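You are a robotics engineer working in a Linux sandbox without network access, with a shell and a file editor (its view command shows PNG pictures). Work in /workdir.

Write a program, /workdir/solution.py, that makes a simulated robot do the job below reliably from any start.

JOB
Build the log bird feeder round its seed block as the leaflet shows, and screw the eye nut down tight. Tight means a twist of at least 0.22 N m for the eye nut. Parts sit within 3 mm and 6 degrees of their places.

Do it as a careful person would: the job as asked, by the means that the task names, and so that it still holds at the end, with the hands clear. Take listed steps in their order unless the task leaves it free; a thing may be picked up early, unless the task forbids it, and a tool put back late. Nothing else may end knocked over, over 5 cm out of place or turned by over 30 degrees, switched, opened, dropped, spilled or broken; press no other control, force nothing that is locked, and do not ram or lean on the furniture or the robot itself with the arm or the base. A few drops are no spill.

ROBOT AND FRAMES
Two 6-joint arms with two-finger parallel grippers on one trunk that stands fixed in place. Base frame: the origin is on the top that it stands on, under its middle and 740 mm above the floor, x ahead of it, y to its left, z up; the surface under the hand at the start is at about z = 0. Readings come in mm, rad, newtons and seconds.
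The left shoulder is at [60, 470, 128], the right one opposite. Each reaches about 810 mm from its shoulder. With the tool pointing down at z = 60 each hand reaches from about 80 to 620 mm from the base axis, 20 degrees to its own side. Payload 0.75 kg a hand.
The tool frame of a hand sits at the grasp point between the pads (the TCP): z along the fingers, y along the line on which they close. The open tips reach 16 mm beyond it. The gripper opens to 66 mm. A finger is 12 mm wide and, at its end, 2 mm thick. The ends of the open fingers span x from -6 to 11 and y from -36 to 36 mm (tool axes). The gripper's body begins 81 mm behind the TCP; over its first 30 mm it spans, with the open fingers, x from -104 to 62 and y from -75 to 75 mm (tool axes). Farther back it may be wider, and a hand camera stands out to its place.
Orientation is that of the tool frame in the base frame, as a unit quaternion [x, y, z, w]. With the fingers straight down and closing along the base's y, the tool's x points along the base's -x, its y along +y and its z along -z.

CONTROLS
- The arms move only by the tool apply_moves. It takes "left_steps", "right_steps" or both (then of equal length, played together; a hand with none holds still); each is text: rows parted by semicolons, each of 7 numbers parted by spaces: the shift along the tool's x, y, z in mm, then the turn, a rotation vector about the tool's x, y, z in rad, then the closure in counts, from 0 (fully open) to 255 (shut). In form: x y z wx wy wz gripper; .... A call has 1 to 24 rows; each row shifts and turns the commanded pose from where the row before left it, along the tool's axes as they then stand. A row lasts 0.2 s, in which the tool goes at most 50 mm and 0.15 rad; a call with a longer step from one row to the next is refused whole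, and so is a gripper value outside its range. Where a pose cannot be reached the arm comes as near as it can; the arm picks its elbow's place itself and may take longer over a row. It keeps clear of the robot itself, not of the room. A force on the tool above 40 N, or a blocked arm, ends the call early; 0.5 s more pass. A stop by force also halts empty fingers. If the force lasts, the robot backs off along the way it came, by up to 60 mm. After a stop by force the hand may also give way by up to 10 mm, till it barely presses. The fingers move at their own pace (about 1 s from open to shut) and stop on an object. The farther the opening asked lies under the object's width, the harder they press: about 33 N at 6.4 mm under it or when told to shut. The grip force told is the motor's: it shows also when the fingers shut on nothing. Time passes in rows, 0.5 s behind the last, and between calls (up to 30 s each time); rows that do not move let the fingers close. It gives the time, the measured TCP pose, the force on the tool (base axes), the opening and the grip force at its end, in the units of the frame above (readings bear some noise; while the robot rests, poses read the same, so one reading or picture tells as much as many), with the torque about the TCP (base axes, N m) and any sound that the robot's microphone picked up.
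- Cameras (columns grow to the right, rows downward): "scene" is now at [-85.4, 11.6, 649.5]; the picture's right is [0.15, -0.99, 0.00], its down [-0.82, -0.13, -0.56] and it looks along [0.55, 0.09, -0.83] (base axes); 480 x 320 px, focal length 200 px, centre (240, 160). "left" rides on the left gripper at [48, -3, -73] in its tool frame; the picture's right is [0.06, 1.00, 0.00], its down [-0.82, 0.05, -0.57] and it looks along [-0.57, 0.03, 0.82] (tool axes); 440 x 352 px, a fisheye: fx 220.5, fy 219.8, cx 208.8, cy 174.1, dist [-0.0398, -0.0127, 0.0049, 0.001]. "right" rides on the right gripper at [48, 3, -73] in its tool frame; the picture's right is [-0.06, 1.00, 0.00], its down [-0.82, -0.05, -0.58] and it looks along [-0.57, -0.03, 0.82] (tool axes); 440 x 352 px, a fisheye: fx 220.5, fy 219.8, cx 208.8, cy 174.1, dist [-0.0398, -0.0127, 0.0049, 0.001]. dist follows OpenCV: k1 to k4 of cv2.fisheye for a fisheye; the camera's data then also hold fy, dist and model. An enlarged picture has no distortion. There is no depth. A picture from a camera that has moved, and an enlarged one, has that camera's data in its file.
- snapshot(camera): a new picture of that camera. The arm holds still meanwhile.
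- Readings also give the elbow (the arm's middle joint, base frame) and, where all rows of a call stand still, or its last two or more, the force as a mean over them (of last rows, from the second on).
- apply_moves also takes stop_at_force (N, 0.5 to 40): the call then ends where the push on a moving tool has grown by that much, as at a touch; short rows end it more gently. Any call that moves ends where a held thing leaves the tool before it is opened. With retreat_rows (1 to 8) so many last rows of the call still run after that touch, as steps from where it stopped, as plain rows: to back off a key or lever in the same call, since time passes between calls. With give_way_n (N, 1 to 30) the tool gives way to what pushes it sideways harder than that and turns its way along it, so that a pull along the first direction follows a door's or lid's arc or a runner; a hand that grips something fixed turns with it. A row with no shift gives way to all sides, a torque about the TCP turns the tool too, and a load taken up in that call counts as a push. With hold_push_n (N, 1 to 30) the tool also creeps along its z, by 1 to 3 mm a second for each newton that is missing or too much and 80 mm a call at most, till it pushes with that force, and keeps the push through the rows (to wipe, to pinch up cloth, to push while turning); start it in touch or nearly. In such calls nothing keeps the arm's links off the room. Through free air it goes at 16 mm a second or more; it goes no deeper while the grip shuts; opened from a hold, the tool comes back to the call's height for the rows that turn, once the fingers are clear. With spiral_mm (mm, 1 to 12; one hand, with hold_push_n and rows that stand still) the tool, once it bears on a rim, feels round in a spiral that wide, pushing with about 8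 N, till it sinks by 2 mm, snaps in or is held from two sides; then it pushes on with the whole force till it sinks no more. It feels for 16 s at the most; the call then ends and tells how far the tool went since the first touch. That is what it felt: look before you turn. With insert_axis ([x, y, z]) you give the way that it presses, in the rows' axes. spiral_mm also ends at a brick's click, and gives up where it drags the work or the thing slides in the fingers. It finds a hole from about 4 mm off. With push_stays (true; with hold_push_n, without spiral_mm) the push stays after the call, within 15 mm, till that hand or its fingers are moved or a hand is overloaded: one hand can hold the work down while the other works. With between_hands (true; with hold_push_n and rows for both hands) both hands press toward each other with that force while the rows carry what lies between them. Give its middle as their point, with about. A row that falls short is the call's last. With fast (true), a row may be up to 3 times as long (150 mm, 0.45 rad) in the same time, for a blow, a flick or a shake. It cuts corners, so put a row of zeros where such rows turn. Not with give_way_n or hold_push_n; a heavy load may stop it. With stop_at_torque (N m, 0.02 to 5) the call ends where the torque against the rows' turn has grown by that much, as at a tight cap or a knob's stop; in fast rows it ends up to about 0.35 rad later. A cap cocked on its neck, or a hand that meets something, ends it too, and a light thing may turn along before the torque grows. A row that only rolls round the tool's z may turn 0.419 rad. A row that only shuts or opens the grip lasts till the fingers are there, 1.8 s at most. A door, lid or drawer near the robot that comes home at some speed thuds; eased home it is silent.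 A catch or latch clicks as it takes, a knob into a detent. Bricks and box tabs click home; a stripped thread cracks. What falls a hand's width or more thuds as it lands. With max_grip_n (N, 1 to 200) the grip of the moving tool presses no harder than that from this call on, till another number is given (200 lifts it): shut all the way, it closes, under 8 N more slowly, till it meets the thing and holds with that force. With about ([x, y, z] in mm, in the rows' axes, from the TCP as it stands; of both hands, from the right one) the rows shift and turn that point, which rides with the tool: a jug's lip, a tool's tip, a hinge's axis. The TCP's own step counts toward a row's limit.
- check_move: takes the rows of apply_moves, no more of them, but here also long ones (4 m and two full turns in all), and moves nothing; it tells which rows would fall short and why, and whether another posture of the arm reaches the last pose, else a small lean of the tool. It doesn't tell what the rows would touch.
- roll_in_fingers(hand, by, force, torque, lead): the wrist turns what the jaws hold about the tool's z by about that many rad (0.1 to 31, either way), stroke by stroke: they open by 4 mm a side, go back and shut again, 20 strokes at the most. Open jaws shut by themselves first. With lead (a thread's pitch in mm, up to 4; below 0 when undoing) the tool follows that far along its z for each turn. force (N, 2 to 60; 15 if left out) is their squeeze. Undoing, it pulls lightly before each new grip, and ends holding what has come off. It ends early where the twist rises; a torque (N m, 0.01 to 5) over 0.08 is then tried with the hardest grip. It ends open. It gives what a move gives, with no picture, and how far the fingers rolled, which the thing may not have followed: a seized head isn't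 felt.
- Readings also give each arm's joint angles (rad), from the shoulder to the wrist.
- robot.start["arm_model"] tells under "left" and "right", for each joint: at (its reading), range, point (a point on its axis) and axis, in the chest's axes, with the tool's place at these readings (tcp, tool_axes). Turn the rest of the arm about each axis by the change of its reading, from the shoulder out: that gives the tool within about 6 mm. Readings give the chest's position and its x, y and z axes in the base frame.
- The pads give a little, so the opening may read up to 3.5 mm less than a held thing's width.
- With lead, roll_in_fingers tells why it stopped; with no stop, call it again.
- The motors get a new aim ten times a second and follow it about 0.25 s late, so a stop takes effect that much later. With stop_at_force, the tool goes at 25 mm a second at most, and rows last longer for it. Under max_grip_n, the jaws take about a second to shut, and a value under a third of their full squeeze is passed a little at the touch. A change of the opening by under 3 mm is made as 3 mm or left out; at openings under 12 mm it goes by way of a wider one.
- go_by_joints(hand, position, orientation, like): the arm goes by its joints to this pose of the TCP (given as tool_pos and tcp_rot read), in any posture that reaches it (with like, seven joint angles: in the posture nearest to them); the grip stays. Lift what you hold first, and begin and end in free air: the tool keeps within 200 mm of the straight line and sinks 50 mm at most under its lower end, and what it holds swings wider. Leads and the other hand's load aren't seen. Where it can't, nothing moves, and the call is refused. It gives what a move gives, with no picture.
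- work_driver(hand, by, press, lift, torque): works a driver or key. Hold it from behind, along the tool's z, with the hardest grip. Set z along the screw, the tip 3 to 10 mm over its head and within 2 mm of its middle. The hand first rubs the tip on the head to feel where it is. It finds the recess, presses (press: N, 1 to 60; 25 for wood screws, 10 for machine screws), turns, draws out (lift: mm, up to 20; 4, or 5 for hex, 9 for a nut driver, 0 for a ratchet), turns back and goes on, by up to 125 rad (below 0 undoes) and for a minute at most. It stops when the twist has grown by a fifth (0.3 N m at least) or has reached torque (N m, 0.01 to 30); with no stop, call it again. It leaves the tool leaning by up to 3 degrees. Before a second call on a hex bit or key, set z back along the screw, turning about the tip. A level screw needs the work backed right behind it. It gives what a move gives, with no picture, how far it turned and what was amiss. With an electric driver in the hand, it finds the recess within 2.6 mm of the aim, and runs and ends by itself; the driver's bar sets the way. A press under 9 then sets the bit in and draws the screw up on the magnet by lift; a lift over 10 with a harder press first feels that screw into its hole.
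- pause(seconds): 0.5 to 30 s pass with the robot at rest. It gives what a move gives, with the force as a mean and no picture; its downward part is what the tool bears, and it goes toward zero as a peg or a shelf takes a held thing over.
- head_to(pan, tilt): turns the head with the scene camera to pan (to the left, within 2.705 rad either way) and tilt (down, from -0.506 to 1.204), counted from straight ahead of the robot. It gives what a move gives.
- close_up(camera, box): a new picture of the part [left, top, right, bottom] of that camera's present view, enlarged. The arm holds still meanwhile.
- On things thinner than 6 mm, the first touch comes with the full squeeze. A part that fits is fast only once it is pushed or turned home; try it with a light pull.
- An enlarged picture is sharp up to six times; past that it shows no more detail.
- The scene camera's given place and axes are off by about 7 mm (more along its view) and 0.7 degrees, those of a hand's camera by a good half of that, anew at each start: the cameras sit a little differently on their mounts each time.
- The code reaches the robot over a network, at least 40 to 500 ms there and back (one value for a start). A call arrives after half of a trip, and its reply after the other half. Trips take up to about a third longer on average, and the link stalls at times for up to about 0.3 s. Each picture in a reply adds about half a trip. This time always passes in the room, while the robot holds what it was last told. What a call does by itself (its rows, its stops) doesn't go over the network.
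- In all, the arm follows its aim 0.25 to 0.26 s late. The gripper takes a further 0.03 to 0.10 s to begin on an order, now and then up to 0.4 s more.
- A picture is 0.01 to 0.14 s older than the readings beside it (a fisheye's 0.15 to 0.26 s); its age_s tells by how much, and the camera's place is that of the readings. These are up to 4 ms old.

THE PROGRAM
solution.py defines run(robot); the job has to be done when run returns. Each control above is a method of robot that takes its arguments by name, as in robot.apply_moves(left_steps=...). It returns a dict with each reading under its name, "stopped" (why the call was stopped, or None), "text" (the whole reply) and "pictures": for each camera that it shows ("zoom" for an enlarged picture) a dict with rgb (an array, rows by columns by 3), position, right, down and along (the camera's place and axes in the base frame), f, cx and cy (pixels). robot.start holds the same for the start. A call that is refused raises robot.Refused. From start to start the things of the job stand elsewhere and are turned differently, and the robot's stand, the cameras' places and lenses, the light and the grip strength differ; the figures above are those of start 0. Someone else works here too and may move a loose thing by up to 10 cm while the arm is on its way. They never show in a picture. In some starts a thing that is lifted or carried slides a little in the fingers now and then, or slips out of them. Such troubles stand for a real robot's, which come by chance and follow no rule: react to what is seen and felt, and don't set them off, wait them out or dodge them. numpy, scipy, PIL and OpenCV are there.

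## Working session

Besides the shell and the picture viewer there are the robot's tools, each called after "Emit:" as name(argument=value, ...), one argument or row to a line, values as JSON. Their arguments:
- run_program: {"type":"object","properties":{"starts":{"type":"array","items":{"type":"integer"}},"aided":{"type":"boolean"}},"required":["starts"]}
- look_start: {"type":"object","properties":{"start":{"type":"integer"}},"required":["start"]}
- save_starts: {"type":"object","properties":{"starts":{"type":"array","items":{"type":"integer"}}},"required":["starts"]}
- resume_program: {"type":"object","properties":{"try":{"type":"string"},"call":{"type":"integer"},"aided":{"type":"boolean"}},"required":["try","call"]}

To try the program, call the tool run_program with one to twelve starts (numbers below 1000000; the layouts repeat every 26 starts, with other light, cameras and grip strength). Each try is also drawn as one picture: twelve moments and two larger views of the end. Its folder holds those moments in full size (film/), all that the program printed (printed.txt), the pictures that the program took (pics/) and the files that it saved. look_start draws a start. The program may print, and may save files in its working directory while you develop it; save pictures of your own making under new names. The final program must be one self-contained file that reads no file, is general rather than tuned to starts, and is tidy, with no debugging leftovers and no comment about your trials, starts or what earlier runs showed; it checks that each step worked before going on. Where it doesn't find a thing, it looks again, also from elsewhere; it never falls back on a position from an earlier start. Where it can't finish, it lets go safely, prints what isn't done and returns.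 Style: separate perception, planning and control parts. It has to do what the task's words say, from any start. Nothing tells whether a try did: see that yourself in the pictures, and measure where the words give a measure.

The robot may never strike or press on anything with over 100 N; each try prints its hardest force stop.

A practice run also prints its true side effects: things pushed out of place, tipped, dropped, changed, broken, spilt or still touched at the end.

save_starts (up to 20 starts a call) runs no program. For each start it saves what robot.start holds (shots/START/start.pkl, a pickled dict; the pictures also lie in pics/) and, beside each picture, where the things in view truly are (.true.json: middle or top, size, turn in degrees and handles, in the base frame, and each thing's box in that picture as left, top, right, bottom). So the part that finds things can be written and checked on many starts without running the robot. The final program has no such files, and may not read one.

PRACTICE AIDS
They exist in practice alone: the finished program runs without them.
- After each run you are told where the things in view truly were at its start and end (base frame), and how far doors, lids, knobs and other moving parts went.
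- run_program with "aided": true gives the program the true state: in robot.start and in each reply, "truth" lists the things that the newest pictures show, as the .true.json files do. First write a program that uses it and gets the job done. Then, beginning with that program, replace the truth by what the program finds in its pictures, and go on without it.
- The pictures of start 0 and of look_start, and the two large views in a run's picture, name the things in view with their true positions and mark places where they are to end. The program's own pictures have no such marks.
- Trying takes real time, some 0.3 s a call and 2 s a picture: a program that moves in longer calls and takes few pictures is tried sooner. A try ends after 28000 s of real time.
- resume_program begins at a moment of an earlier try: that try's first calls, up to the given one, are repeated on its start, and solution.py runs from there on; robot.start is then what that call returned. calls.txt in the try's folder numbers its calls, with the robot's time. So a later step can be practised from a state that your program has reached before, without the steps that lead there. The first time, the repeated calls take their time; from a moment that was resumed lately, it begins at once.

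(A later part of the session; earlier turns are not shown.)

```bash
cd /workdir; cat src/h_control.py
```

```text
# ======================================================================================
# Control: the arms
# ======================================================================================

SHUT = 255


class Trouble(Exception):
    """A step has not worked out."""


class Refusal(Trouble):
    """The robot has refused a call, and has not moved."""


class Slip(Trouble):
    """The held part has left the fingers of an arm."""

    def __init__(self, arm):
        super().__init__(f'a part has slipped from the {arm.side} hand')
        self.arm = arm


class Drift:
    """Where the hand truly is for given joint readings, as learnt from looks.

    The state is an offset for each joint, a shift and a turn of the arm's foot, and a twist
    of the hand that holds only near the posture of the last look.
    """

    NEAR = np.diag([1.5] * 3 + [0.006] * 3) ** 2

    def __init__(self, plain):
        self.plain, self.link = plain, copy.copy(plain)
        self.state, self.last = np.zeros(18), np.zeros(6)
        self.covariance = np.diag([0.03] * 6 + [7.0] * 3 + [0.012] * 3 + [0.0] * 6) ** 2
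        self.covariance[12:, 12:] = self.NEAR

    def _kept(self, joints):
        return np.exp(-np.linalg.norm((joints - self.last) * (2, 2, 2, 1, 1, 0.5)) ** 2)

    def hand(self, joints):
        return nudge(self.link.tool(joints), self._kept(joints) * self.state[12:])

    def posture(self, hand):
        near = self._kept(self.link.postures(hand)[0]) * self.state[12:]
        return self.link.postures(nudge(hand, -near))[0]

    def _foresee(self, joints):
        """The hand's twist for each of the state's numbers, and the state's covariance, in this posture."""
        foot = np.eye(6)
        foot[:3, 3:] = np.cross(np.eye(3), self.link.tool(joints)[:3, 3] - self.link.shoulder).T
        keep = np.concatenate([np.ones(12), np.full(6, min(self._kept(joints), 0.95))])
        covariance = self.covariance * np.outer(keep, keep)
        covariance[12:, 12:] += (1 - keep[-1] ** 2) * self.NEAR
        return np.hstack([self.link.jacobian(joints), foot, np.eye(6)]), covariance

    def doubt(self, joints):
        """The covariance of the hand's pose."""
        basis, covariance = self._foresee(joints)
        return basis @ covariance @ basis.T

    def learn(self, joints, hand, doubt):
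        """Take in a look that has put the hand at this pose, and has left this doubt."""
        basis, covariance = self._foresee(joints)
        before = basis @ covariance @ basis.T
        gain = covariance @ basis.T @ np.linalg.inv(before)
        error = offset(hand, self.hand(joints))
        self.state[12:] *= self._kept(joints)
        self.state += gain @ error
        self.covariance, self.last = covariance - gain @ (before - doubt) @ gain.T, joints
        self.link.zero = self.state[:6].copy()
        self.link.shoulder, self.link.lean = self.plain.shoulder + self.state[6:9], rotation(self.state[9:12])
        self.state[12:] = offset(hand, self.link.tool(joints))


class Play:
    """How far each joint's command must lead it: by its sag, and by its friction in the way that it goes."""

    SCATTER = np.array([1.6, 2.2, 2.8, 3.3, 3.0, 3.3]) / 1000
    LEAST_MOVE = np.array([0.9, 0.9, 1.0, 2.4, 1.8, 3.5]) / 1000

    def __init__(self):
        self.state = np.array([[0, -12, -2, 0, -3, 0], [2.5, 14, 6, 2.5, 2.5, 3]]).T / 1000
        self.covariance = np.array([np.diag([0.012, 0.4 * friction]) ** 2 for friction in self.state[:, 1]])
        self.way = np.zeros(6)

    @property
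    def sag(self):
        return self.state[:, 0]

    def loosen(self, change):
        """Allow for a change of the load that the joints bear."""
        self.covariance[:, 0, 0] += (change * np.array([0.15, 1, 1, 0.8, 0.6, 0.4])) ** 2

    def commands(self, start, postures):
        """Commands for these postures. A joint that need not move is left in the middle of its play."""
        self.way, commands = np.zeros(6), []
        for posture in postures:
            moves = np.abs(posture - start) > self.LEAST_MOVE
            self.way, start = np.where(moves, np.sign(posture - start), self.way), np.where(moves, posture, start)
            commands.append(start + self.sag + self.way * self.state[:, 1])
        return np.array(commands)

    def learn(self, start, goal, end):
        """Take in where the joints have come to rest after a move through free air."""
        self.loosen(0.0007 + 0.012 * min(np.abs(goal - start).max(), 1.0))
        error = goal - end + 0.002 * self.way * (np.abs(end - start) < 0.0005)
        for k in np.flatnonzero((self.way != 0) | (np.abs(error) > 0.005)):
            basis = np.array([1, self.way[k] or -np.sign(error[k])])
            spread = self.covariance[k] @ basis
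            gain = spread / (basis @ spread + self.SCATTER[k] ** 2)
            self.state[k] += gain * (error[k] + (self.way[k] - basis[1]) * self.state[k, 1])
            self.covariance[k] += np.diag([0, 0.0002 ** 2]) - np.outer(gain, spread)


class TwistGauge:
    """Tells the twist on a turned nut from the joints' friction, which shows in the same reading.

    The friction is what was read on earlier strokes, with the hand at about the same heading.
    """

    def __init__(self):
        self.headings, self.readings = [], []

    def twist(self, hand, torque):
        now = heading(hand[:3, 2])
        near = [reading for at, reading in zip(self.headings, self.readings) if abs(wrapped(at - now)) < 15]
        self.headings.append(now)
        self.readings.append(torque[2])
        return torque[2] - (np.median(near) if len(near) > 2 else 0.4)


class Arm:
    """One arm: the bodies that stand for it, and its moves. Poses are true ones, not readings."""

    def __init__(self, rig, side):
        self.rig, self.side = rig, side
        start = rig.robot.start
        self.plain = Linkage(start['arm_model'][side], start['chest position'])
        self.drift = Drift(self.plain)
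        self.link = self.drift.link
        self.hand = Body(np.eye(4))
        self.held, self.width, self.closure = None, 0.0, 0
        self.play = Play()
        self.read(start)
        self.aim, self.aim_known, self.weight = self.plain.tool(self.joints), False, 0.0
        reading = pose(start[side + '_tool_pos'], Rotation.from_quat(start[side + '_tcp_rot']).as_matrix())
        self.camera = Camera(inverse(reading) @ given_pose(start['pictures'][side]), self.hand)

    def read(self, reply):
        self.joints = np.array(reply[self.side + '_joint angles'])[Linkage.REAL]
        self.opening, self.torque = reply[self.side + '_opening'], reply.get(self.side + '_torque')
        self.hand.pose = self.drift.hand(self.joints)
        self.bodies = gripper_bodies(self.hand, self.opening) + limb_bodies(self.link, self.joints)
        self.tips, self.roots, self.palm = self.bodies[:2], self.bodies[2:4], self.bodies[4]

    def load(self):
        """The dots of what the hand holds, in its own frame; or None."""
        return self.held and carry(self.held.local, self.held.kind.dots)

    def bodies_at(self, hand, opening):
        return gripper_bodies(Body(hand), opening) + limb_bodies(self.link, self.drift.posture(hand))

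    def _rows(self, aims):
        """Rows that take the commanded pose through these poses, split where a step is too long."""
        rows = []
        for aim in aims:
            distance, angle = apart(aim, self.aim)
            count = int(max(distance / 48, angle / 8.3)) + 1
            start, twist = self.aim, offset(aim, self.aim)
            for k in range(1, count + 1):
                target = nudge(start, twist * k / count)
                step, self.aim = inverse(self.aim) @ target, target
                rows.append(' '.join(f'{value:.5f}' for value in [*step[:3, 3], *rotvec(step)]) + f' {self.closure}')
        return rows

    def send(self, aims, **options):
        """Play the rows for these commanded poses."""
        rows = self._rows(aims)
        for first in range(0, len(rows), 24):
            self._heed(self.rig.call('apply_moves', **{self.side + '_steps': ';'.join(rows[first:first + 24])}, **options))

    def lose_aim(self):
        self.aim, self.aim_known, self.weight = self.plain.tool(self.joints + self.play.sag), False, 0.0

    def renew_aim(self, aim=None):
        """In free air, make the commanded pose known again: where the hand is, or at a new aim."""
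        aim = self.plain.tool(self.joints + self.play.sag) if aim is None else aim
        like = np.zeros(7)
        like[Linkage.REAL] = self.plain.postures(aim)[0]
        reply = self.rig.call('go_by_joints', hand=self.side, position=aim[:3, 3].tolist(),
                              orientation=Rotation.from_matrix(aim[:3, :3]).as_quat().tolist(), like=like.tolist())
        self.aim, self.aim_known = aim, True
        self._heed(reply)

    def _heed(self, reply):
        """Raise the trouble, if any, that the reply to a move tells of."""
        stopped = reply['stopped'] or ''
        if stopped:
            self.lose_aim()
        if self.held and ('left the tool' in stopped or self.opening < self.width - 5.5):
            raise Slip(self)
        if stopped:
            raise Trouble(f'the {self.side} arm was stopped: {stopped}')

    def _paced(self, postures, pace):
        """Postures for the rows of a move along these, at up to pace mm a row, gentle at both ends."""
        places = carry(self.plain.tool(postures), [(0, 0, 0), (0, 0, -200), (150, 0, 0)])
        steps = np.maximum(np.linalg.norm(np.diff(places, axis=0), axis=2).max(axis=1),
                           200 * np.abs(np.diff(postures, axis=0)).max(axis=1))
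        along = np.concatenate([[0], np.cumsum(steps + 1e-6)])
        count = int(along[-1] / pace + min(along[-1] / 8, 2.5)) + 1
        speeds = np.minimum(np.minimum(np.arange(count), np.arange(count)[::-1]) + 1, 3)
        at = along[-1] * np.cumsum(speeds) / speeds.sum()
        return np.column_stack([np.interp(at, along, column) for column in postures.T])

    def follow(self, postures, pace=30.0, free=True):
        """Move through these postures. In free air, learn from where the joints come to rest."""
        start, goal = self.joints, postures[-1]
        aims = shift(z=-self.weight) @ self.plain.tool(self.play.commands(start, self._paced(np.vstack([start, postures]), pace)))
        self.send([*aims, aims[-1]])
        if free and np.abs(goal - self.joints).max() > 0.07:
            self.lose_aim()
            raise Trouble(f'the {self.side} arm has fallen short')
        if free:
            self.play.learn(start, goal, self.joints)

    def trace(self, poses, pace=15.0, free=True):
        """Move the hand through these poses."""
        postures = np.array([self.drift.posture(p) for p in poses])
        if jumps([self.joints, *postures]):
            raise Trouble(f'the {self.side} wrist is at the end of its range')
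        self.follow(postures, pace, free)

    def glide(self, goal, pace=15.0, within=None, free=True):
        """Move the hand straight to a pose, and then correct it till it is within so many mm."""
        self.trace(line(self.hand.pose, goal)[1:], pace, free)
        if within:
            self.settle(goal, within)

    def settle(self, goal, within, marks=((0, 0, 0), (0, 0, -40), (0, 40, 0))):
        """Correct the hand till some points of it are within so many mm across, and twice that in height."""
        for attempt in range(10):
            error = (carry(goal, marks) - carry(self.hand.pose, marks)) * (1, 1, 0.5)
            if np.linalg.norm(error, axis=1).max() < within * (1 + attempt / 10):
                return
            self.trace([goal])

    def travel(self, goal, space, pace=None):
        """Take the hand to a pose by a free path."""
        if not self.aim_known:
            with contextlib.suppress(Refusal):
                self.renew_aim()
        corners = Path(self.link, self.joints, self.drift.posture(goal), self.opening, space, self.load()).find()
        if corners is None:
            raise Trouble(f'no free path for the {self.side} arm')
        self.follow(np.vstack([np.linspace(a, b, 20)[1:] for a, b in zip(corners, corners[1:])]), pace or (25.0 if self.held else 35.0))

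    def dip(self, depth):
        """Lower the hand by the shoulder alone. The other joints are held by their friction, and so add no scatter."""
        step = np.eye(6)[1] * depth / -self.link.jacobian(self.joints)[2, 1]
        self.follow((self.joints + step)[None], pace=3.0, free=False)

    def bear_down(self, weight):
        """Aim so many mm below the hand's way from now on: each mm presses with about 0.4 N."""
        change, self.weight = weight - self.weight, weight
        if change:
            self.send([shift(z=-change * share) @ self.aim for share in (0.5, 1.0)])

    def spread(self, opening):
        """Set the fingers so far apart."""
        self.closure = int(round(SHUT * (1 - np.clip(opening / FULL_OPENING, 0, 1))))
        self.send([self.aim] * 2)

    def let_go(self, room):
        """Open the fingers so much wider than the held part, and return that part."""
        part, self.held = self.held, None
        self.spread(self.width + room)
        return part

    def squeeze(self, force):
        self.closure = SHUT
        self.send([self.aim] * 3, max_grip_n=force)


class Rig:
    """The robot with its two arms, whose bodies follow every reply."""

    def __init__(self, robot):
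        self.robot = robot
        self.arms = [Arm(self, 'left'), Arm(self, 'right')]

    def call(self, control, **arguments):
        try:
            reply = getattr(self.robot, control)(**arguments)
        except self.robot.Refused as refusal:
            raise Refusal(f'{control} was refused: {refusal}') from refusal
        for arm in self.arms:
            if arm.side + '_joint angles' in reply:
                arm.read(reply)
        return reply

    def other(self, arm):
        return self.arms[arm is self.arms[0]]

    def bodies(self):
        return [body for arm in self.arms for body in arm.bodies]
```

```bash
cd /workdir; cat src/g_planning.py
```

```text
# ======================================================================================
# Planning: free space, grasps and paths
# ======================================================================================

class Space:
    """The distance to the nearest obstacle, on a grid over the table."""

    CELL, FAR = 4.0, 68.0
    LOW, SIZE = np.array([40.0, -820.0, -8.0]), np.array([196, 411, 113])

    def __init__(self, bodies):
        heights = self.LOW[2] + self.CELL * np.arange(self.SIZE[2])
        self.grid = np.empty(self.SIZE, np.float32)
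        self.grid[:] = np.minimum(heights, self.FAR)
        for body in bodies:
            if body.stamp is None or max(apart(body.pose, body.stamp[0])) > 0.3:
                body.stamp = body.pose, [self._patch(solid, body.pose) for solid in body.shape.solids]
            for cells, distances in body.stamp[1]:
                np.minimum(self.grid[cells], distances, out=self.grid[cells])

    def _patch(self, solid, where):
        corners = (carry(where, solid.corners) - self.LOW) / self.CELL
        first = np.clip(corners.min(axis=0) - self.FAR / self.CELL, 0, self.SIZE).astype(int)
        last = np.clip(corners.max(axis=0) + self.FAR / self.CELL + 2, 0, self.SIZE).astype(int)
        cells = tuple(slice(a, b) for a, b in zip(first, last))
        x, y, z = (np.float32(low + self.CELL * index) for low, index in zip(self.LOW, np.ogrid[cells]))
        distances = np.full(last - first, -np.inf, np.float32)
        for a, b, c, d in np.float32(solid.planes @ inverse(where)):
            np.maximum(distances, (a * x + b * y) + (c * z + d), out=distances)
        return cells, distances

    def distance(self, points):
        index = ((points - self.LOW) / self.CELL).reshape(-1, 3)
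        return map_coordinates(self.grid, index.T, order=1, mode='nearest').reshape(points.shape[:-1])


class Outline:
    """The gripper as dots, each with the margin that it has to keep."""

    def __init__(self):
        pieces = [(TIPS[side], 5.0, side) for side in TIPS] + [(ROOTS[side], 12.0, side) for side in ROOTS]
        rows = [(*dot, side, 0.3 * (spacing - 5))
                for shape, spacing, side in [*pieces, (PALM, 18.0, 0)] for dot in shape.dots(spacing)]
        rows = np.array(rows)
        self.closed, self.side = rows[:, :3], rows[:, 3]
        self.margins = rows[:, 4] + 0.04 * np.maximum(-self.closed[:, 2], 0)

    def dots(self, openings):
        return self.closed + np.multiply.outer(np.multiply.outer(openings, self.side / 2), Y)


GRIPPER = Outline()
CAMERA_AXIS = unit((-0.57, 0.0, 0.82))


def gripper_bodies(hand, opening):
    """The fingertips, the fingers' roots and the palm of a hand."""
    fingers = [Body(shift(y=side * opening / 2), shapes[side], hand) for shapes in (TIPS, ROOTS) for side in (-1, 1)]
    return [*fingers, Body(np.eye(4), PALM, hand)]


def limb_bodies(link, posture):
    joints = (link.shoulder, *link.frames(posture)[:2])
    return [Body(pose(a, axes_from(b - a, np.cross(b - a, Z) + 1e-3)), LIMB) for a, b in zip(joints, joints[1:])]


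def clearance(link, postures, openings, space, load=None):
    """How far the arm, and the dots of what it holds, keep from obstacles in each posture."""
    elbow, wrist, tools, _ = link.frames(postures)
    forearm = wrist[:, None] + np.linspace(0, 1, 9)[:, None] * (elbow - wrist)[:, None]
    gaps = [space.distance(carry(tools, GRIPPER.dots(openings))) - GRIPPER.margins,
            2 * (space.distance(forearm) - 45)]
    if load is not None:
        gaps.append(space.distance(carry(tools, load)))
    return np.hstack(gaps).min(axis=1)


def limits(link):
    """The range of each joint that moves keep to; the wrist stays bent, clear of its dead point."""
    low, high = link.low + 0.06, link.high - 0.06
    low[4], high[4] = 0.2, 1.85
    return low, high


def strain(link, tools):
    """The postures for these tool poses, and a cost for nearness to their limits (inf: beyond)."""
    postures, stretch = link.postures(tools)
    low, high = limits(link)
    room = np.minimum(postures - low, high - postures).min(axis=-1)
    cost = np.maximum(stretch - 565, 0) ** 2 / 500 + np.maximum(0.25 - room, 0) ** 2 * 40
    return postures, np.where((stretch < 600) & (room > 0), cost, np.inf)


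def jumps(postures):
    """Whether a joint leaps between postures for poses that are near each other, as it does at the end of its range."""
    return np.abs(np.diff(postures, axis=0)).max(axis=(0, -1), initial=0) > 1.2


def crowding(gap):
    """A cost for passing so near to something."""
    return np.where(gap > 1, np.maximum(7 - np.minimum(gap, 7), 0) ** 2 / 8, np.inf)


def blindness(tools):
    """A cost for a hand camera that looks past the table."""
    return np.maximum(np.arccos(np.clip(-tools[..., 2, :3] @ CAMERA_AXIS, -1, 1)) / DEG - 50, 0) ** 2 / 900


def stance_costs(link, stations, openings, space):
    """The cost of having the tool at all of several stations (stations x choices x 4 x 4)."""
    postures, cost = strain(link, stations)
    cost = cost.max(axis=0)
    cost[jumps(postures)] = np.inf
    openings = np.broadcast_to(openings, cost.shape)
    gap = np.full(len(cost), np.inf)
    for at_station in postures:
        live = np.flatnonzero(np.isfinite(cost) & (gap > 1))
        for chunk in np.array_split(live, len(live) // 500 + 1):
            gap[chunk] = np.minimum(gap[chunk], clearance(link, at_station[chunk], openings[chunk], space))
    return cost + crowding(gap)


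class Path:
    """Finds postures between which straight moves of the joints keep a safe distance from things."""

    WEIGHTS = np.array([3, 3, 2, 0.7, 1, 0.3])
    SAFE = 20.0

    def __init__(self, link, start, goal, opening, space, load=None):
        self.link, self.ends, self.setting = link, np.array([start, goal]), (opening, space, load)
        self.end_gaps, self.end_places = clearance(link, self.ends, *self.setting), link.tool(self.ends)[:, :3, 3]
        low, high = limits(link)
        self.low, self.high = np.minimum(low, self.ends.min(axis=0)), np.maximum(high, self.ends.max(axis=0))
        self.longest = max(603, *link.postures(link.tool(self.ends))[1] + 0.1)

    def advance(self, a, b):
        """The last safe posture on the way from a to b. Near its ends the path may be as close as they are."""
        postures = np.linspace(a, b, int(np.abs((b - a) * self.WEIGHTS).max() / 0.05) + 2)
        away = np.linalg.norm(self.link.tool(postures)[:, None, :3, 3] - self.end_places, axis=2)
        least = (self.end_gaps - 1 + 0.2 * np.maximum(away - 25, 0)).min(axis=1)
        safe = clearance(self.link, postures, *self.setting) >= np.minimum(least, self.SAFE)
        safe &= np.all((postures >= self.low - 1e-6) & (postures <= self.high + 1e-6), axis=1)
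        safe &= self.link.postures(self.link.tool(postures))[1] < self.longest
        return b if safe.all() else postures[max(np.argmin(safe) - 2, 0)]

    def free(self, *corners):
        return all(self.advance(a, b) is b for a, b in zip(corners, corners[1:]))

    def find(self):
        start, goal = self.ends
        retreats = ((0, 0), (30, 0), (70, 0), (130, 0), (30, 40), (110, 50))
        stops = [[self.link.postures(shift(z=up) @ self.link.tool(end) @ shift(z=-back))[0] for up, back in retreats]
                 for end in self.ends]
        stops = [[stop for stop in near_end if self.free(end, stop)] for end, near_end in zip(self.ends, stops)]
        ways = [[start, a, b, goal] for a, b in itertools.product(*stops)]
        for way in sorted(ways, key=lambda way: np.linalg.norm(np.diff(way, axis=0) * self.WEIGHTS, axis=1).sum()):
            if self.free(*way):
                return way
        way = self._explore()
        return way and self._shorten(way)

    def _explore(self):
        """Grow a tree of ways from each end toward random postures, till the two meet."""
        random = np.random.default_rng(0)
        trees = [[[end]] for end in self.ends]
        span = np.array([0.25, 0.5, 0.5, 0.7, 0.6, 0.7])

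        def grow(tree, target):
            way = min(tree, key=lambda way: np.linalg.norm((way[-1] - target) * self.WEIGHTS))
            tree.append([*way, self.advance(way[-1], target)])
            return tree[-1]

        for k in range(1500):
            middle = self.ends[0] + random.uniform(-0.1, 1.1) * (self.ends[1] - self.ends[0])
            one = grow(trees[k % 2], np.clip(middle + span * random.normal(size=6) * 0.6, self.low, self.high))
            other = grow(trees[1 - k % 2], one[-1])
            if other[-1] is one[-1]:
                return (one + other[::-1])[::1 - 2 * (k % 2)]
        return None

    def _shorten(self, way):
        for backward in (False, True):
            way = [a + share * (b - a) for a, b in zip(way, way[1:]) for share in (0, 0.33, 0.67)] + [way[-1]]
            way, kept = way[::-1], [0]
            while kept[-1] < len(way) - 1:
                farther = (k for k in range(len(way) - 1, kept[-1] + 1, -1) if self.free(way[kept[-1]], way[k]))
                kept.append(next(farther, kept[-1] + 1))
            way = [way[k] for k in kept]
        return way


# ======================================================================================
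# Planning: how each part gets to its seat
# ======================================================================================

BACK_OFF = 40.0  # mm from which a hand comes in to a part
FIRST_TURN = 45  # degrees by which the nut has to be turned before it is let go
Grip = collections.namedtuple('Grip', 'cost arm part tool width')


def cheapest(grips):
    return min((grip for grip in grips if np.isfinite(grip.cost)), key=lambda grip: grip.cost, default=None)


def entry_height(kind, seat):
    """How high over its seat a part with a hole is when that meets the tip of the rod."""
    return ROD_TOP - seat[2, 3] - kind.mouth


def best_turns(link, places, motions, tools, openings, space, further=()):
    """For each grasp, the least cost of moving a part so in one of these places, and that place.

    The further motions are not needed, but it is better if the arm can make them too.
    """
    at = (places[:, None] @ tools).reshape(-1, 4, 4)
    stations = [motion @ at for motion in motions]
    stations = np.array([*stations, stations[-1] @ shift(z=-BACK_OFF)])
    cost = stance_costs(link, stations, np.tile(np.minimum(openings, FULL_OPENING), len(places)), space) + blindness(at)
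    cost = (cost + sum(np.minimum(strain(link, motion @ at)[1], 0.7) for motion in further)).reshape(len(places), -1)
    return cost.min(axis=0), places[cost.argmin(axis=0)]


def among_best(costs, count):
    """Indices of so many of the finite costs: the least ones, with some variety."""
    order = np.argsort(costs + np.random.default_rng(0).uniform(0, 3, len(costs)))[:count]
    return order[np.isfinite(costs[order])]


class Planner:
    """Chooses the part, the arms and the grips for one seat. A grip's tool pose is in the part's frame.

    With each retry the grasps' costs are shaken more, so that other ways get their turn.
    """

    HAND_OVER = 4.0

    def __init__(self, arms, obstacles, kind, seat, retry=0):
        self.arms, self.obstacles, self.space, self.kind, self.seat = arms, obstacles, Space(obstacles), kind, seat
        self.random = np.random.default_rng(retry)
        self.costs = kind.costs + self.random.uniform(0, min(retry, 4), len(kind.costs))
        self.seatings = {arm: self.seating(arm, kind.tools, kind.widths) for arm in arms}
        self.hardness = min((cost + kind.costs).min() for cost, _ in self.seatings.values())

    def seating(self, arm, tools, widths):
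        """For each grasp, the cost of seating the part with it, and the part's pose there."""
        kind, seat = self.kind, self.seat
        rise = 25.0 if kind.mouth is None else entry_height(kind, seat) + 15
        motions = [shift(z=height) for height in np.linspace(rise, kind.drop, int(rise / 45) + 2)]
        turns = [seat @ turn(Z, -FIRST_TURN * share) @ inverse(seat) for share in (0.5, 1, 1.4, 1.8) if kind is NUT]
        return best_turns(arm.link, seat @ kind.seated, motions + turns[:2], tools, np.add(widths, 7), self.space, turns[2:])

    def held_seating(self, arm):
        """The cost of seating what an arm holds, and the part's pose there."""
        costs, places = self.seating(arm, inverse(arm.held.local)[None], [arm.width])
        return costs[0], places[0]

    def _takings(self, arm, part, grasps):
        kind = self.kind
        cost, places = best_turns(arm.link, part.pose @ kind.alike, [shift(z=25), np.eye(4)],
                                  kind.tools[grasps], kind.widths[grasps] + 12, self.space)
        return cost + self.costs[grasps], inverse(part.pose) @ places

    def taking(self, parts):
        """The grip on one of these parts that leads to the seat most easily, or None."""
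        kind, options = self.kind, []
        for arm in self.arms:
            later = self.seatings[arm][0]
            grasps = among_best(later + self.costs, 250)
            for part in parts if len(grasps) else ():
                cost, turns = self._takings(arm, part, grasps)
                k = np.argmin(cost + later[grasps])
                options.append(Grip(cost[k] + later[grasps[k]], arm, part, turns[k] @ kind.tools[grasps[k]], kind.widths[grasps[k]]))
        for arm in self.arms:
            if min((grip.cost for grip in options), default=np.inf) > self.HAND_OVER + self.hardness + 1.5:
                options += self._taking_to_hand_over(arm, parts)
        return cheapest(options)

    def lifting(self, parts):
        """The easiest grip on one of these parts, wherever it may lead; or None."""
        kind, options = self.kind, []
        grasps = among_best(self.costs, 600)
        for arm, part in itertools.product(self.arms, parts):
            cost, turns = self._takings(arm, part, grasps)
            k = np.argmin(cost)
            options.append(Grip(cost[k], arm, part, turns[k] @ kind.tools[grasps[k]], kind.widths[grasps[k]]))
        return cheapest(options)

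    def _taking_to_hand_over(self, giver, parts):
        kind = self.kind
        grasps = among_best(self.costs, 300)
        part, cost, turns = min(((part, *self._takings(giver, part, grasps)) for part in parts), key=lambda row: row[1].min())
        few = among_best(cost, 100)
        meeting = self.meeting(giver, kind.tools[grasps[few]], kind.widths[grasps[few]], cost[few]) if len(few) else None
        if meeting is None:
            return []
        k = few[meeting[0]]
        return [Grip(meeting[2].cost, giver, part, turns[k] @ kind.tools[grasps[k]], kind.widths[grasps[k]])]

    def meeting(self, giver, tools, widths, costs):
        """How one of the giver's grips is best handed on: its index, the part's pose and the taker's grip."""
        kind, taker = self.kind, self.arms[giver is self.arms[0]]
        later = np.tile(self.seatings[taker][0] + self.costs, len(kind.alike))
        few = among_best(later, 320)
        if not len(few):
            return None
        others, other_widths = (kind.alike[:, None] @ kind.tools).reshape(-1, 4, 4)[few], kind.widths[few % len(kind.tools)]
        places = self._meeting_places()
        mine, theirs = self._holding_costs(giver, places, tools), self._holding_costs(taker, places, others)
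        total = np.array([(column[:, None] + theirs).min(axis=0) for column in mine.T])
        total += costs[:, None] + later[few] + self._hand_gaps(tools, widths.max() + 8, others, other_widths + 10)
        for i, j in zip(*np.unravel_index(np.argsort(total, axis=None)[:600:12], total.shape)):
            for place in places[np.argsort(mine[:, i] + theirs[:, j])[:8]] if np.isfinite(total[i, j]) else ():
                if self._can_meet(giver, place @ tools[i], widths[i] + 8, taker, place @ others[j], other_widths[j] + 10):
                    return i, place, Grip(total[i, j] + self.HAND_OVER, taker, None, others[j], other_widths[j])
        return None

    def _meeting_places(self):
        """Random poses for the part in free air between the arms."""
        places = np.tile(np.eye(4), (6000, 1, 1))
        places[:, :3, :3] = Rotation.from_quat(self.random.normal(size=(len(places), 4))).as_matrix()
        places[:, :3, 3] = self.random.uniform((330, -170, 130), (500, 170, 380), (len(places), 3))
        return places[self.space.distance(carry(places, self.kind.dots[::3])).min(axis=1) > 45][:2000]

    def _holding_costs(self, arm, places, tools):
        """The cost of each grasp (columns) in each place (rows); low places are better than high ones."""
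        at = places[:, None] @ tools
        palm = self.space.distance(carry(at, [(0, 0, -150)]))[..., 0]
        return strain(arm.link, at)[1] + np.where(palm > 50, places[:, None, 2, 3] / 500, np.inf) + blindness(at) / 5

    @staticmethod
    def _hand_gaps(tools, opening, others, other_openings):
        """For each pair of grasps, a cost for the nearness of the two grippers."""
        bench = shift(440, 0, 330)
        space = Space(gripper_bodies(Body(bench), opening))
        dots = carry(others, GRIPPER.dots(other_openings)[:, ::3])
        return np.array([crowding((space.distance(carry(bench @ inverse(tool), dots)) - GRIPPER.margins[::3]).min(axis=1) / 1.5 - 2)
                         for tool in tools])

    def _can_meet(self, *hands):
        """Whether each of two hands can come to its pose, and leave it, while the other is at its own."""
        for (arm, tool, opening), (other, *there) in itertools.permutations((hands[:3], hands[3:])):
            space = Space(self.obstacles + other.bodies_at(*there))
            stations = np.array([[tool @ shift(z=-back)] for back in (0, 20, BACK_OFF)])
            if stance_costs(arm.link, stations, opening, space)[0] > 8:
                return False
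        return True


def tool_at(position, lean=0.0, toward=0.0):
    """A tool pose that points down, leaning by so many degrees toward a heading."""
    return shift(*position) @ turn(Z, toward) @ turn(Y, 180 - lean)


def near(kind):
    """The distance from which a hand's camera sees such a part well."""
    return 110.0 + 0.4 * kind.size


def plan_view(arms, place, distance, space, blockers, random, slant=30.0, across=(0, 0, 0)):
    """An arm, and a pose of its hand from which the camera sees a place past the fingers; or None.

    The line of sight is to be about so many degrees off the vertical, and perhaps across a direction.
    """
    turns = np.array([tool_at((0, 0, 0), lean, toward) @ turn(Z, flip)
                      for lean in range(0, 76, 15) for toward in range(0, 360, 20) for flip in (0, 180)])
    options = []
    for arm, farther in itertools.product(arms, (1.0, 1.3, 1.7)):
        camera, tools = arm.camera.local, turns.copy()
        gaze = unit(camera[:3, 2] - 0.3 * camera[:3, 1]) * distance * farther
        tools[:, :3, 3] = place - turns[:, :3, :3] @ (camera[:3, 3] + gaze)
        back = turns[:, :3, :3] @ -gaze
        postures, cost = strain(arm.link, tools)
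        cost += ((np.arccos(unit(back)[:, 2]) / DEG - slant) / 20) ** 2 + 6 * (farther - 1) + random.uniform(0, 1, len(cost))
        cost += 8 * (first_hit(blockers, place, back)[0] < 1) + 4 * (unit(back) @ across) ** 2
        cost += crowding(clearance(arm.link, postures, FULL_OPENING, space) / 3.5 - 6)
        options.append((cost.min(), arm, tools[np.argmin(cost)]))
    cost, arm, tool = min(options, key=lambda option: option[0])
    return (arm, tool) if np.isfinite(cost) else None


def search_places(world, kind):
    """Places from which to search the whole table, those first that are near where such a part was."""
    start = world.last_seen.get(kind, (world.loose(kind) or world.of(PARTS_TRAY) or [world.floor])[0].position)
    places = [np.array([x, y, 20.0]) for x in (400, 600) for y in range(-500, 501, 200)]
    return [np.array([*start[:2], 20.0])] + sorted(places, key=lambda place: np.linalg.norm(place - start))


def elbow_room(part):
    """The room round a part that a hand may need to take it."""
    return Body(pose(part.middle * (1, 1, 0)), Shape([Solid(extrude(circle(130, 12), 2, 0, 25), ANY)], step=100.0))


def hanging_poses(arm):
    """Poses of what an arm holds, with the fingers pointing down and all just clear of the ground."""
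    tools = np.array([tool_at((0, 0, 0), lean) @ turn(Z, flip) for lean in (0, 20, 40) for flip in (0, 180)])
    lowest = carry(tools, np.vstack([arm.load(), GRIPPER.dots(arm.width)]))[..., 2].min(axis=1)
    return np.array([shift(z=4 - low) @ tool @ arm.held.local for tool, low in zip(tools, lowest)])


def resting_places(arm, rests, table, obstacles, random):
    """Poses in which an arm can lay what it holds in one of these ways on a level top with room round it, the easiest first."""
    kind, space, count = arm.held.kind, Space(obstacles), 4000
    places = random.choice(rests, count)
    places[:, :3] = about(2, random.uniform(0, 2 * np.pi, count)) @ places[:, :3]
    places[:, :2, 3] += random.uniform((340, -560), (660, 560), (count, 2))
    feet = carry(places, block(kind.shape.low - 8, kind.shape.high + 8)) * (1, 1, 0)
    reach = first_hit([table, *obstacles], 1e5 * Z, feet.reshape(-1, 3) - 1e5 * Z)[0].reshape(count, -1)
    ground = np.where(np.isfinite(reach), np.maximum(1 - reach, 0) * 1e5, 1e3)
    places[:, 2, 3] += ground[:, 0]
    places = places[(np.ptp(ground, axis=1) < 1) & (ground[:, 0] < 15)]
    places = places[space.distance(carry(places, kind.dots[::2]) + 16 * Z).min(axis=1) > 14]
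    tools = shift(z=kind.drop) @ places @ inverse(arm.held.local)
    stations = np.array([shift(z=25) @ tools, tools, tools @ shift(z=-BACK_OFF)])
    cost = stance_costs(arm.link, stations, min(arm.width + 10, FULL_OPENING), space)
    cost += np.linalg.norm(places[:, :3, 3] - arm.held.position, axis=1) / 150
    return places[among_best(cost, 8)]


def rail_spots(world):
    """Poses on the rails of the tray and of the rack, with x along the rail."""
    on_tray = [shift(TRAY_RAIL_X + side * NOTCH_AT, TRAY_RAIL_Y + along, RAIL_TOP) @ turn(Z, 90)
               for side in (-1, 1) for along in (-20, 0, 20)]
    on_rack = [shift(along, row + side * NOTCH_AT, RAIL_TOP)
               for row in (-RACK_ROW, RACK_ROW) for side in (-1, 1) for along in (-70, 0, 70)]
    spots = [part.pose @ spot @ half for part in world.of(PARTS_TRAY, RACK)
             for spot in (on_rack if part.kind is RACK else on_tray) for half in spins(2)]
    return np.array(spots)


def plan_perch(arms, collar, spots, space):
    """The pinch that takes the collar to one of these spots, and its pose there; or None."""
    tools, options = collar_pinches(), []
    openings, motions = np.full(len(tools), 38.0), [shift(z=20), np.eye(4)]
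    for arm in arms:
        cost, places = best_turns(arm.link, collar.pose @ COLLAR.alike, motions, tools, openings, space)
        for spot in spots:
            total = cost + best_turns(arm.link, spot[None], motions, tools, openings, space)[0] + apart(spot, collar.pose)[0] / 100
            k = np.argmin(total)
            spin = inverse(collar.pose) @ places[k]
            options.append((Grip(total[k], arm, collar, spin @ tools[k], 27.0), spot @ inverse(spin)))
    return min((option for option in options if np.isfinite(option[0].cost)), key=lambda option: option[0].cost, default=None)


def turning_costs(link, arcs, opening, space):
    """The cost of each pose on some arcs (steps x arcs x 4 x 4). The joints are to move evenly, and the arm to stay bent."""
    at = arcs.reshape(-1, 4, 4)
    cost = stance_costs(link, np.array([at, at @ shift(z=-BACK_OFF)]), opening, space).reshape(len(arcs), -1)
    postures, stretch = link.postures(arcs)
    rate = np.abs(np.diff(postures, axis=0, prepend=postures[:1])).max(axis=2)
    cost += blindness(arcs) / 4 + np.maximum(stretch - 578, 0) ** 2 / 70 + np.maximum(rate / 0.15 - 1, 0) ** 2
    return np.where(rate < 0.7, cost, np.inf)


def plan_stroke(arms, nut, space):
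    """A grip on the faces of the nut's ring, and the degrees by which to turn it clockwise; or None.

    It begins the easiest chain of strokes for the next half turn. The fingers may close a little ahead of the ring.
    """
    tools = np.array([half @ grasp((0, 0, RING_Z), pitch, flip, 12)
                      for half in spins(2) for pitch in range(45, 76, 5) for flip in (0, 180)])
    angles = np.arange(0, 301, 6)
    arcs = np.array([nut.pose @ turn(Z, -angle) for angle in angles])[:, None] @ tools
    costs = np.hstack([turning_costs(arm.link, arcs, 22.0, space) for arm in arms])
    onward = 20.0 * (angles < 180) - angles / 30
    for now in np.flatnonzero(angles < 180)[::-1]:
        strokes = np.full((4, *costs.shape), np.inf)
        for ahead, stroke in enumerate(strokes):
            stroke[now + ahead + 2:] = np.maximum.accumulate(costs[now + ahead:])[2:] + ahead ** 2 + 3
        strokes += onward[:, None]
        onward[now] = min(onward[now], strokes.min())
    first, last, k = np.unravel_index(np.argmin(strokes), strokes.shape)
    grip = Grip(strokes.min(), arms[k // len(tools)], nut, turn(Z, -angles[first]) @ tools[k % len(tools)], 7.0)
    return cheapest([grip]) and (grip, angles[last] - angles[first])
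```

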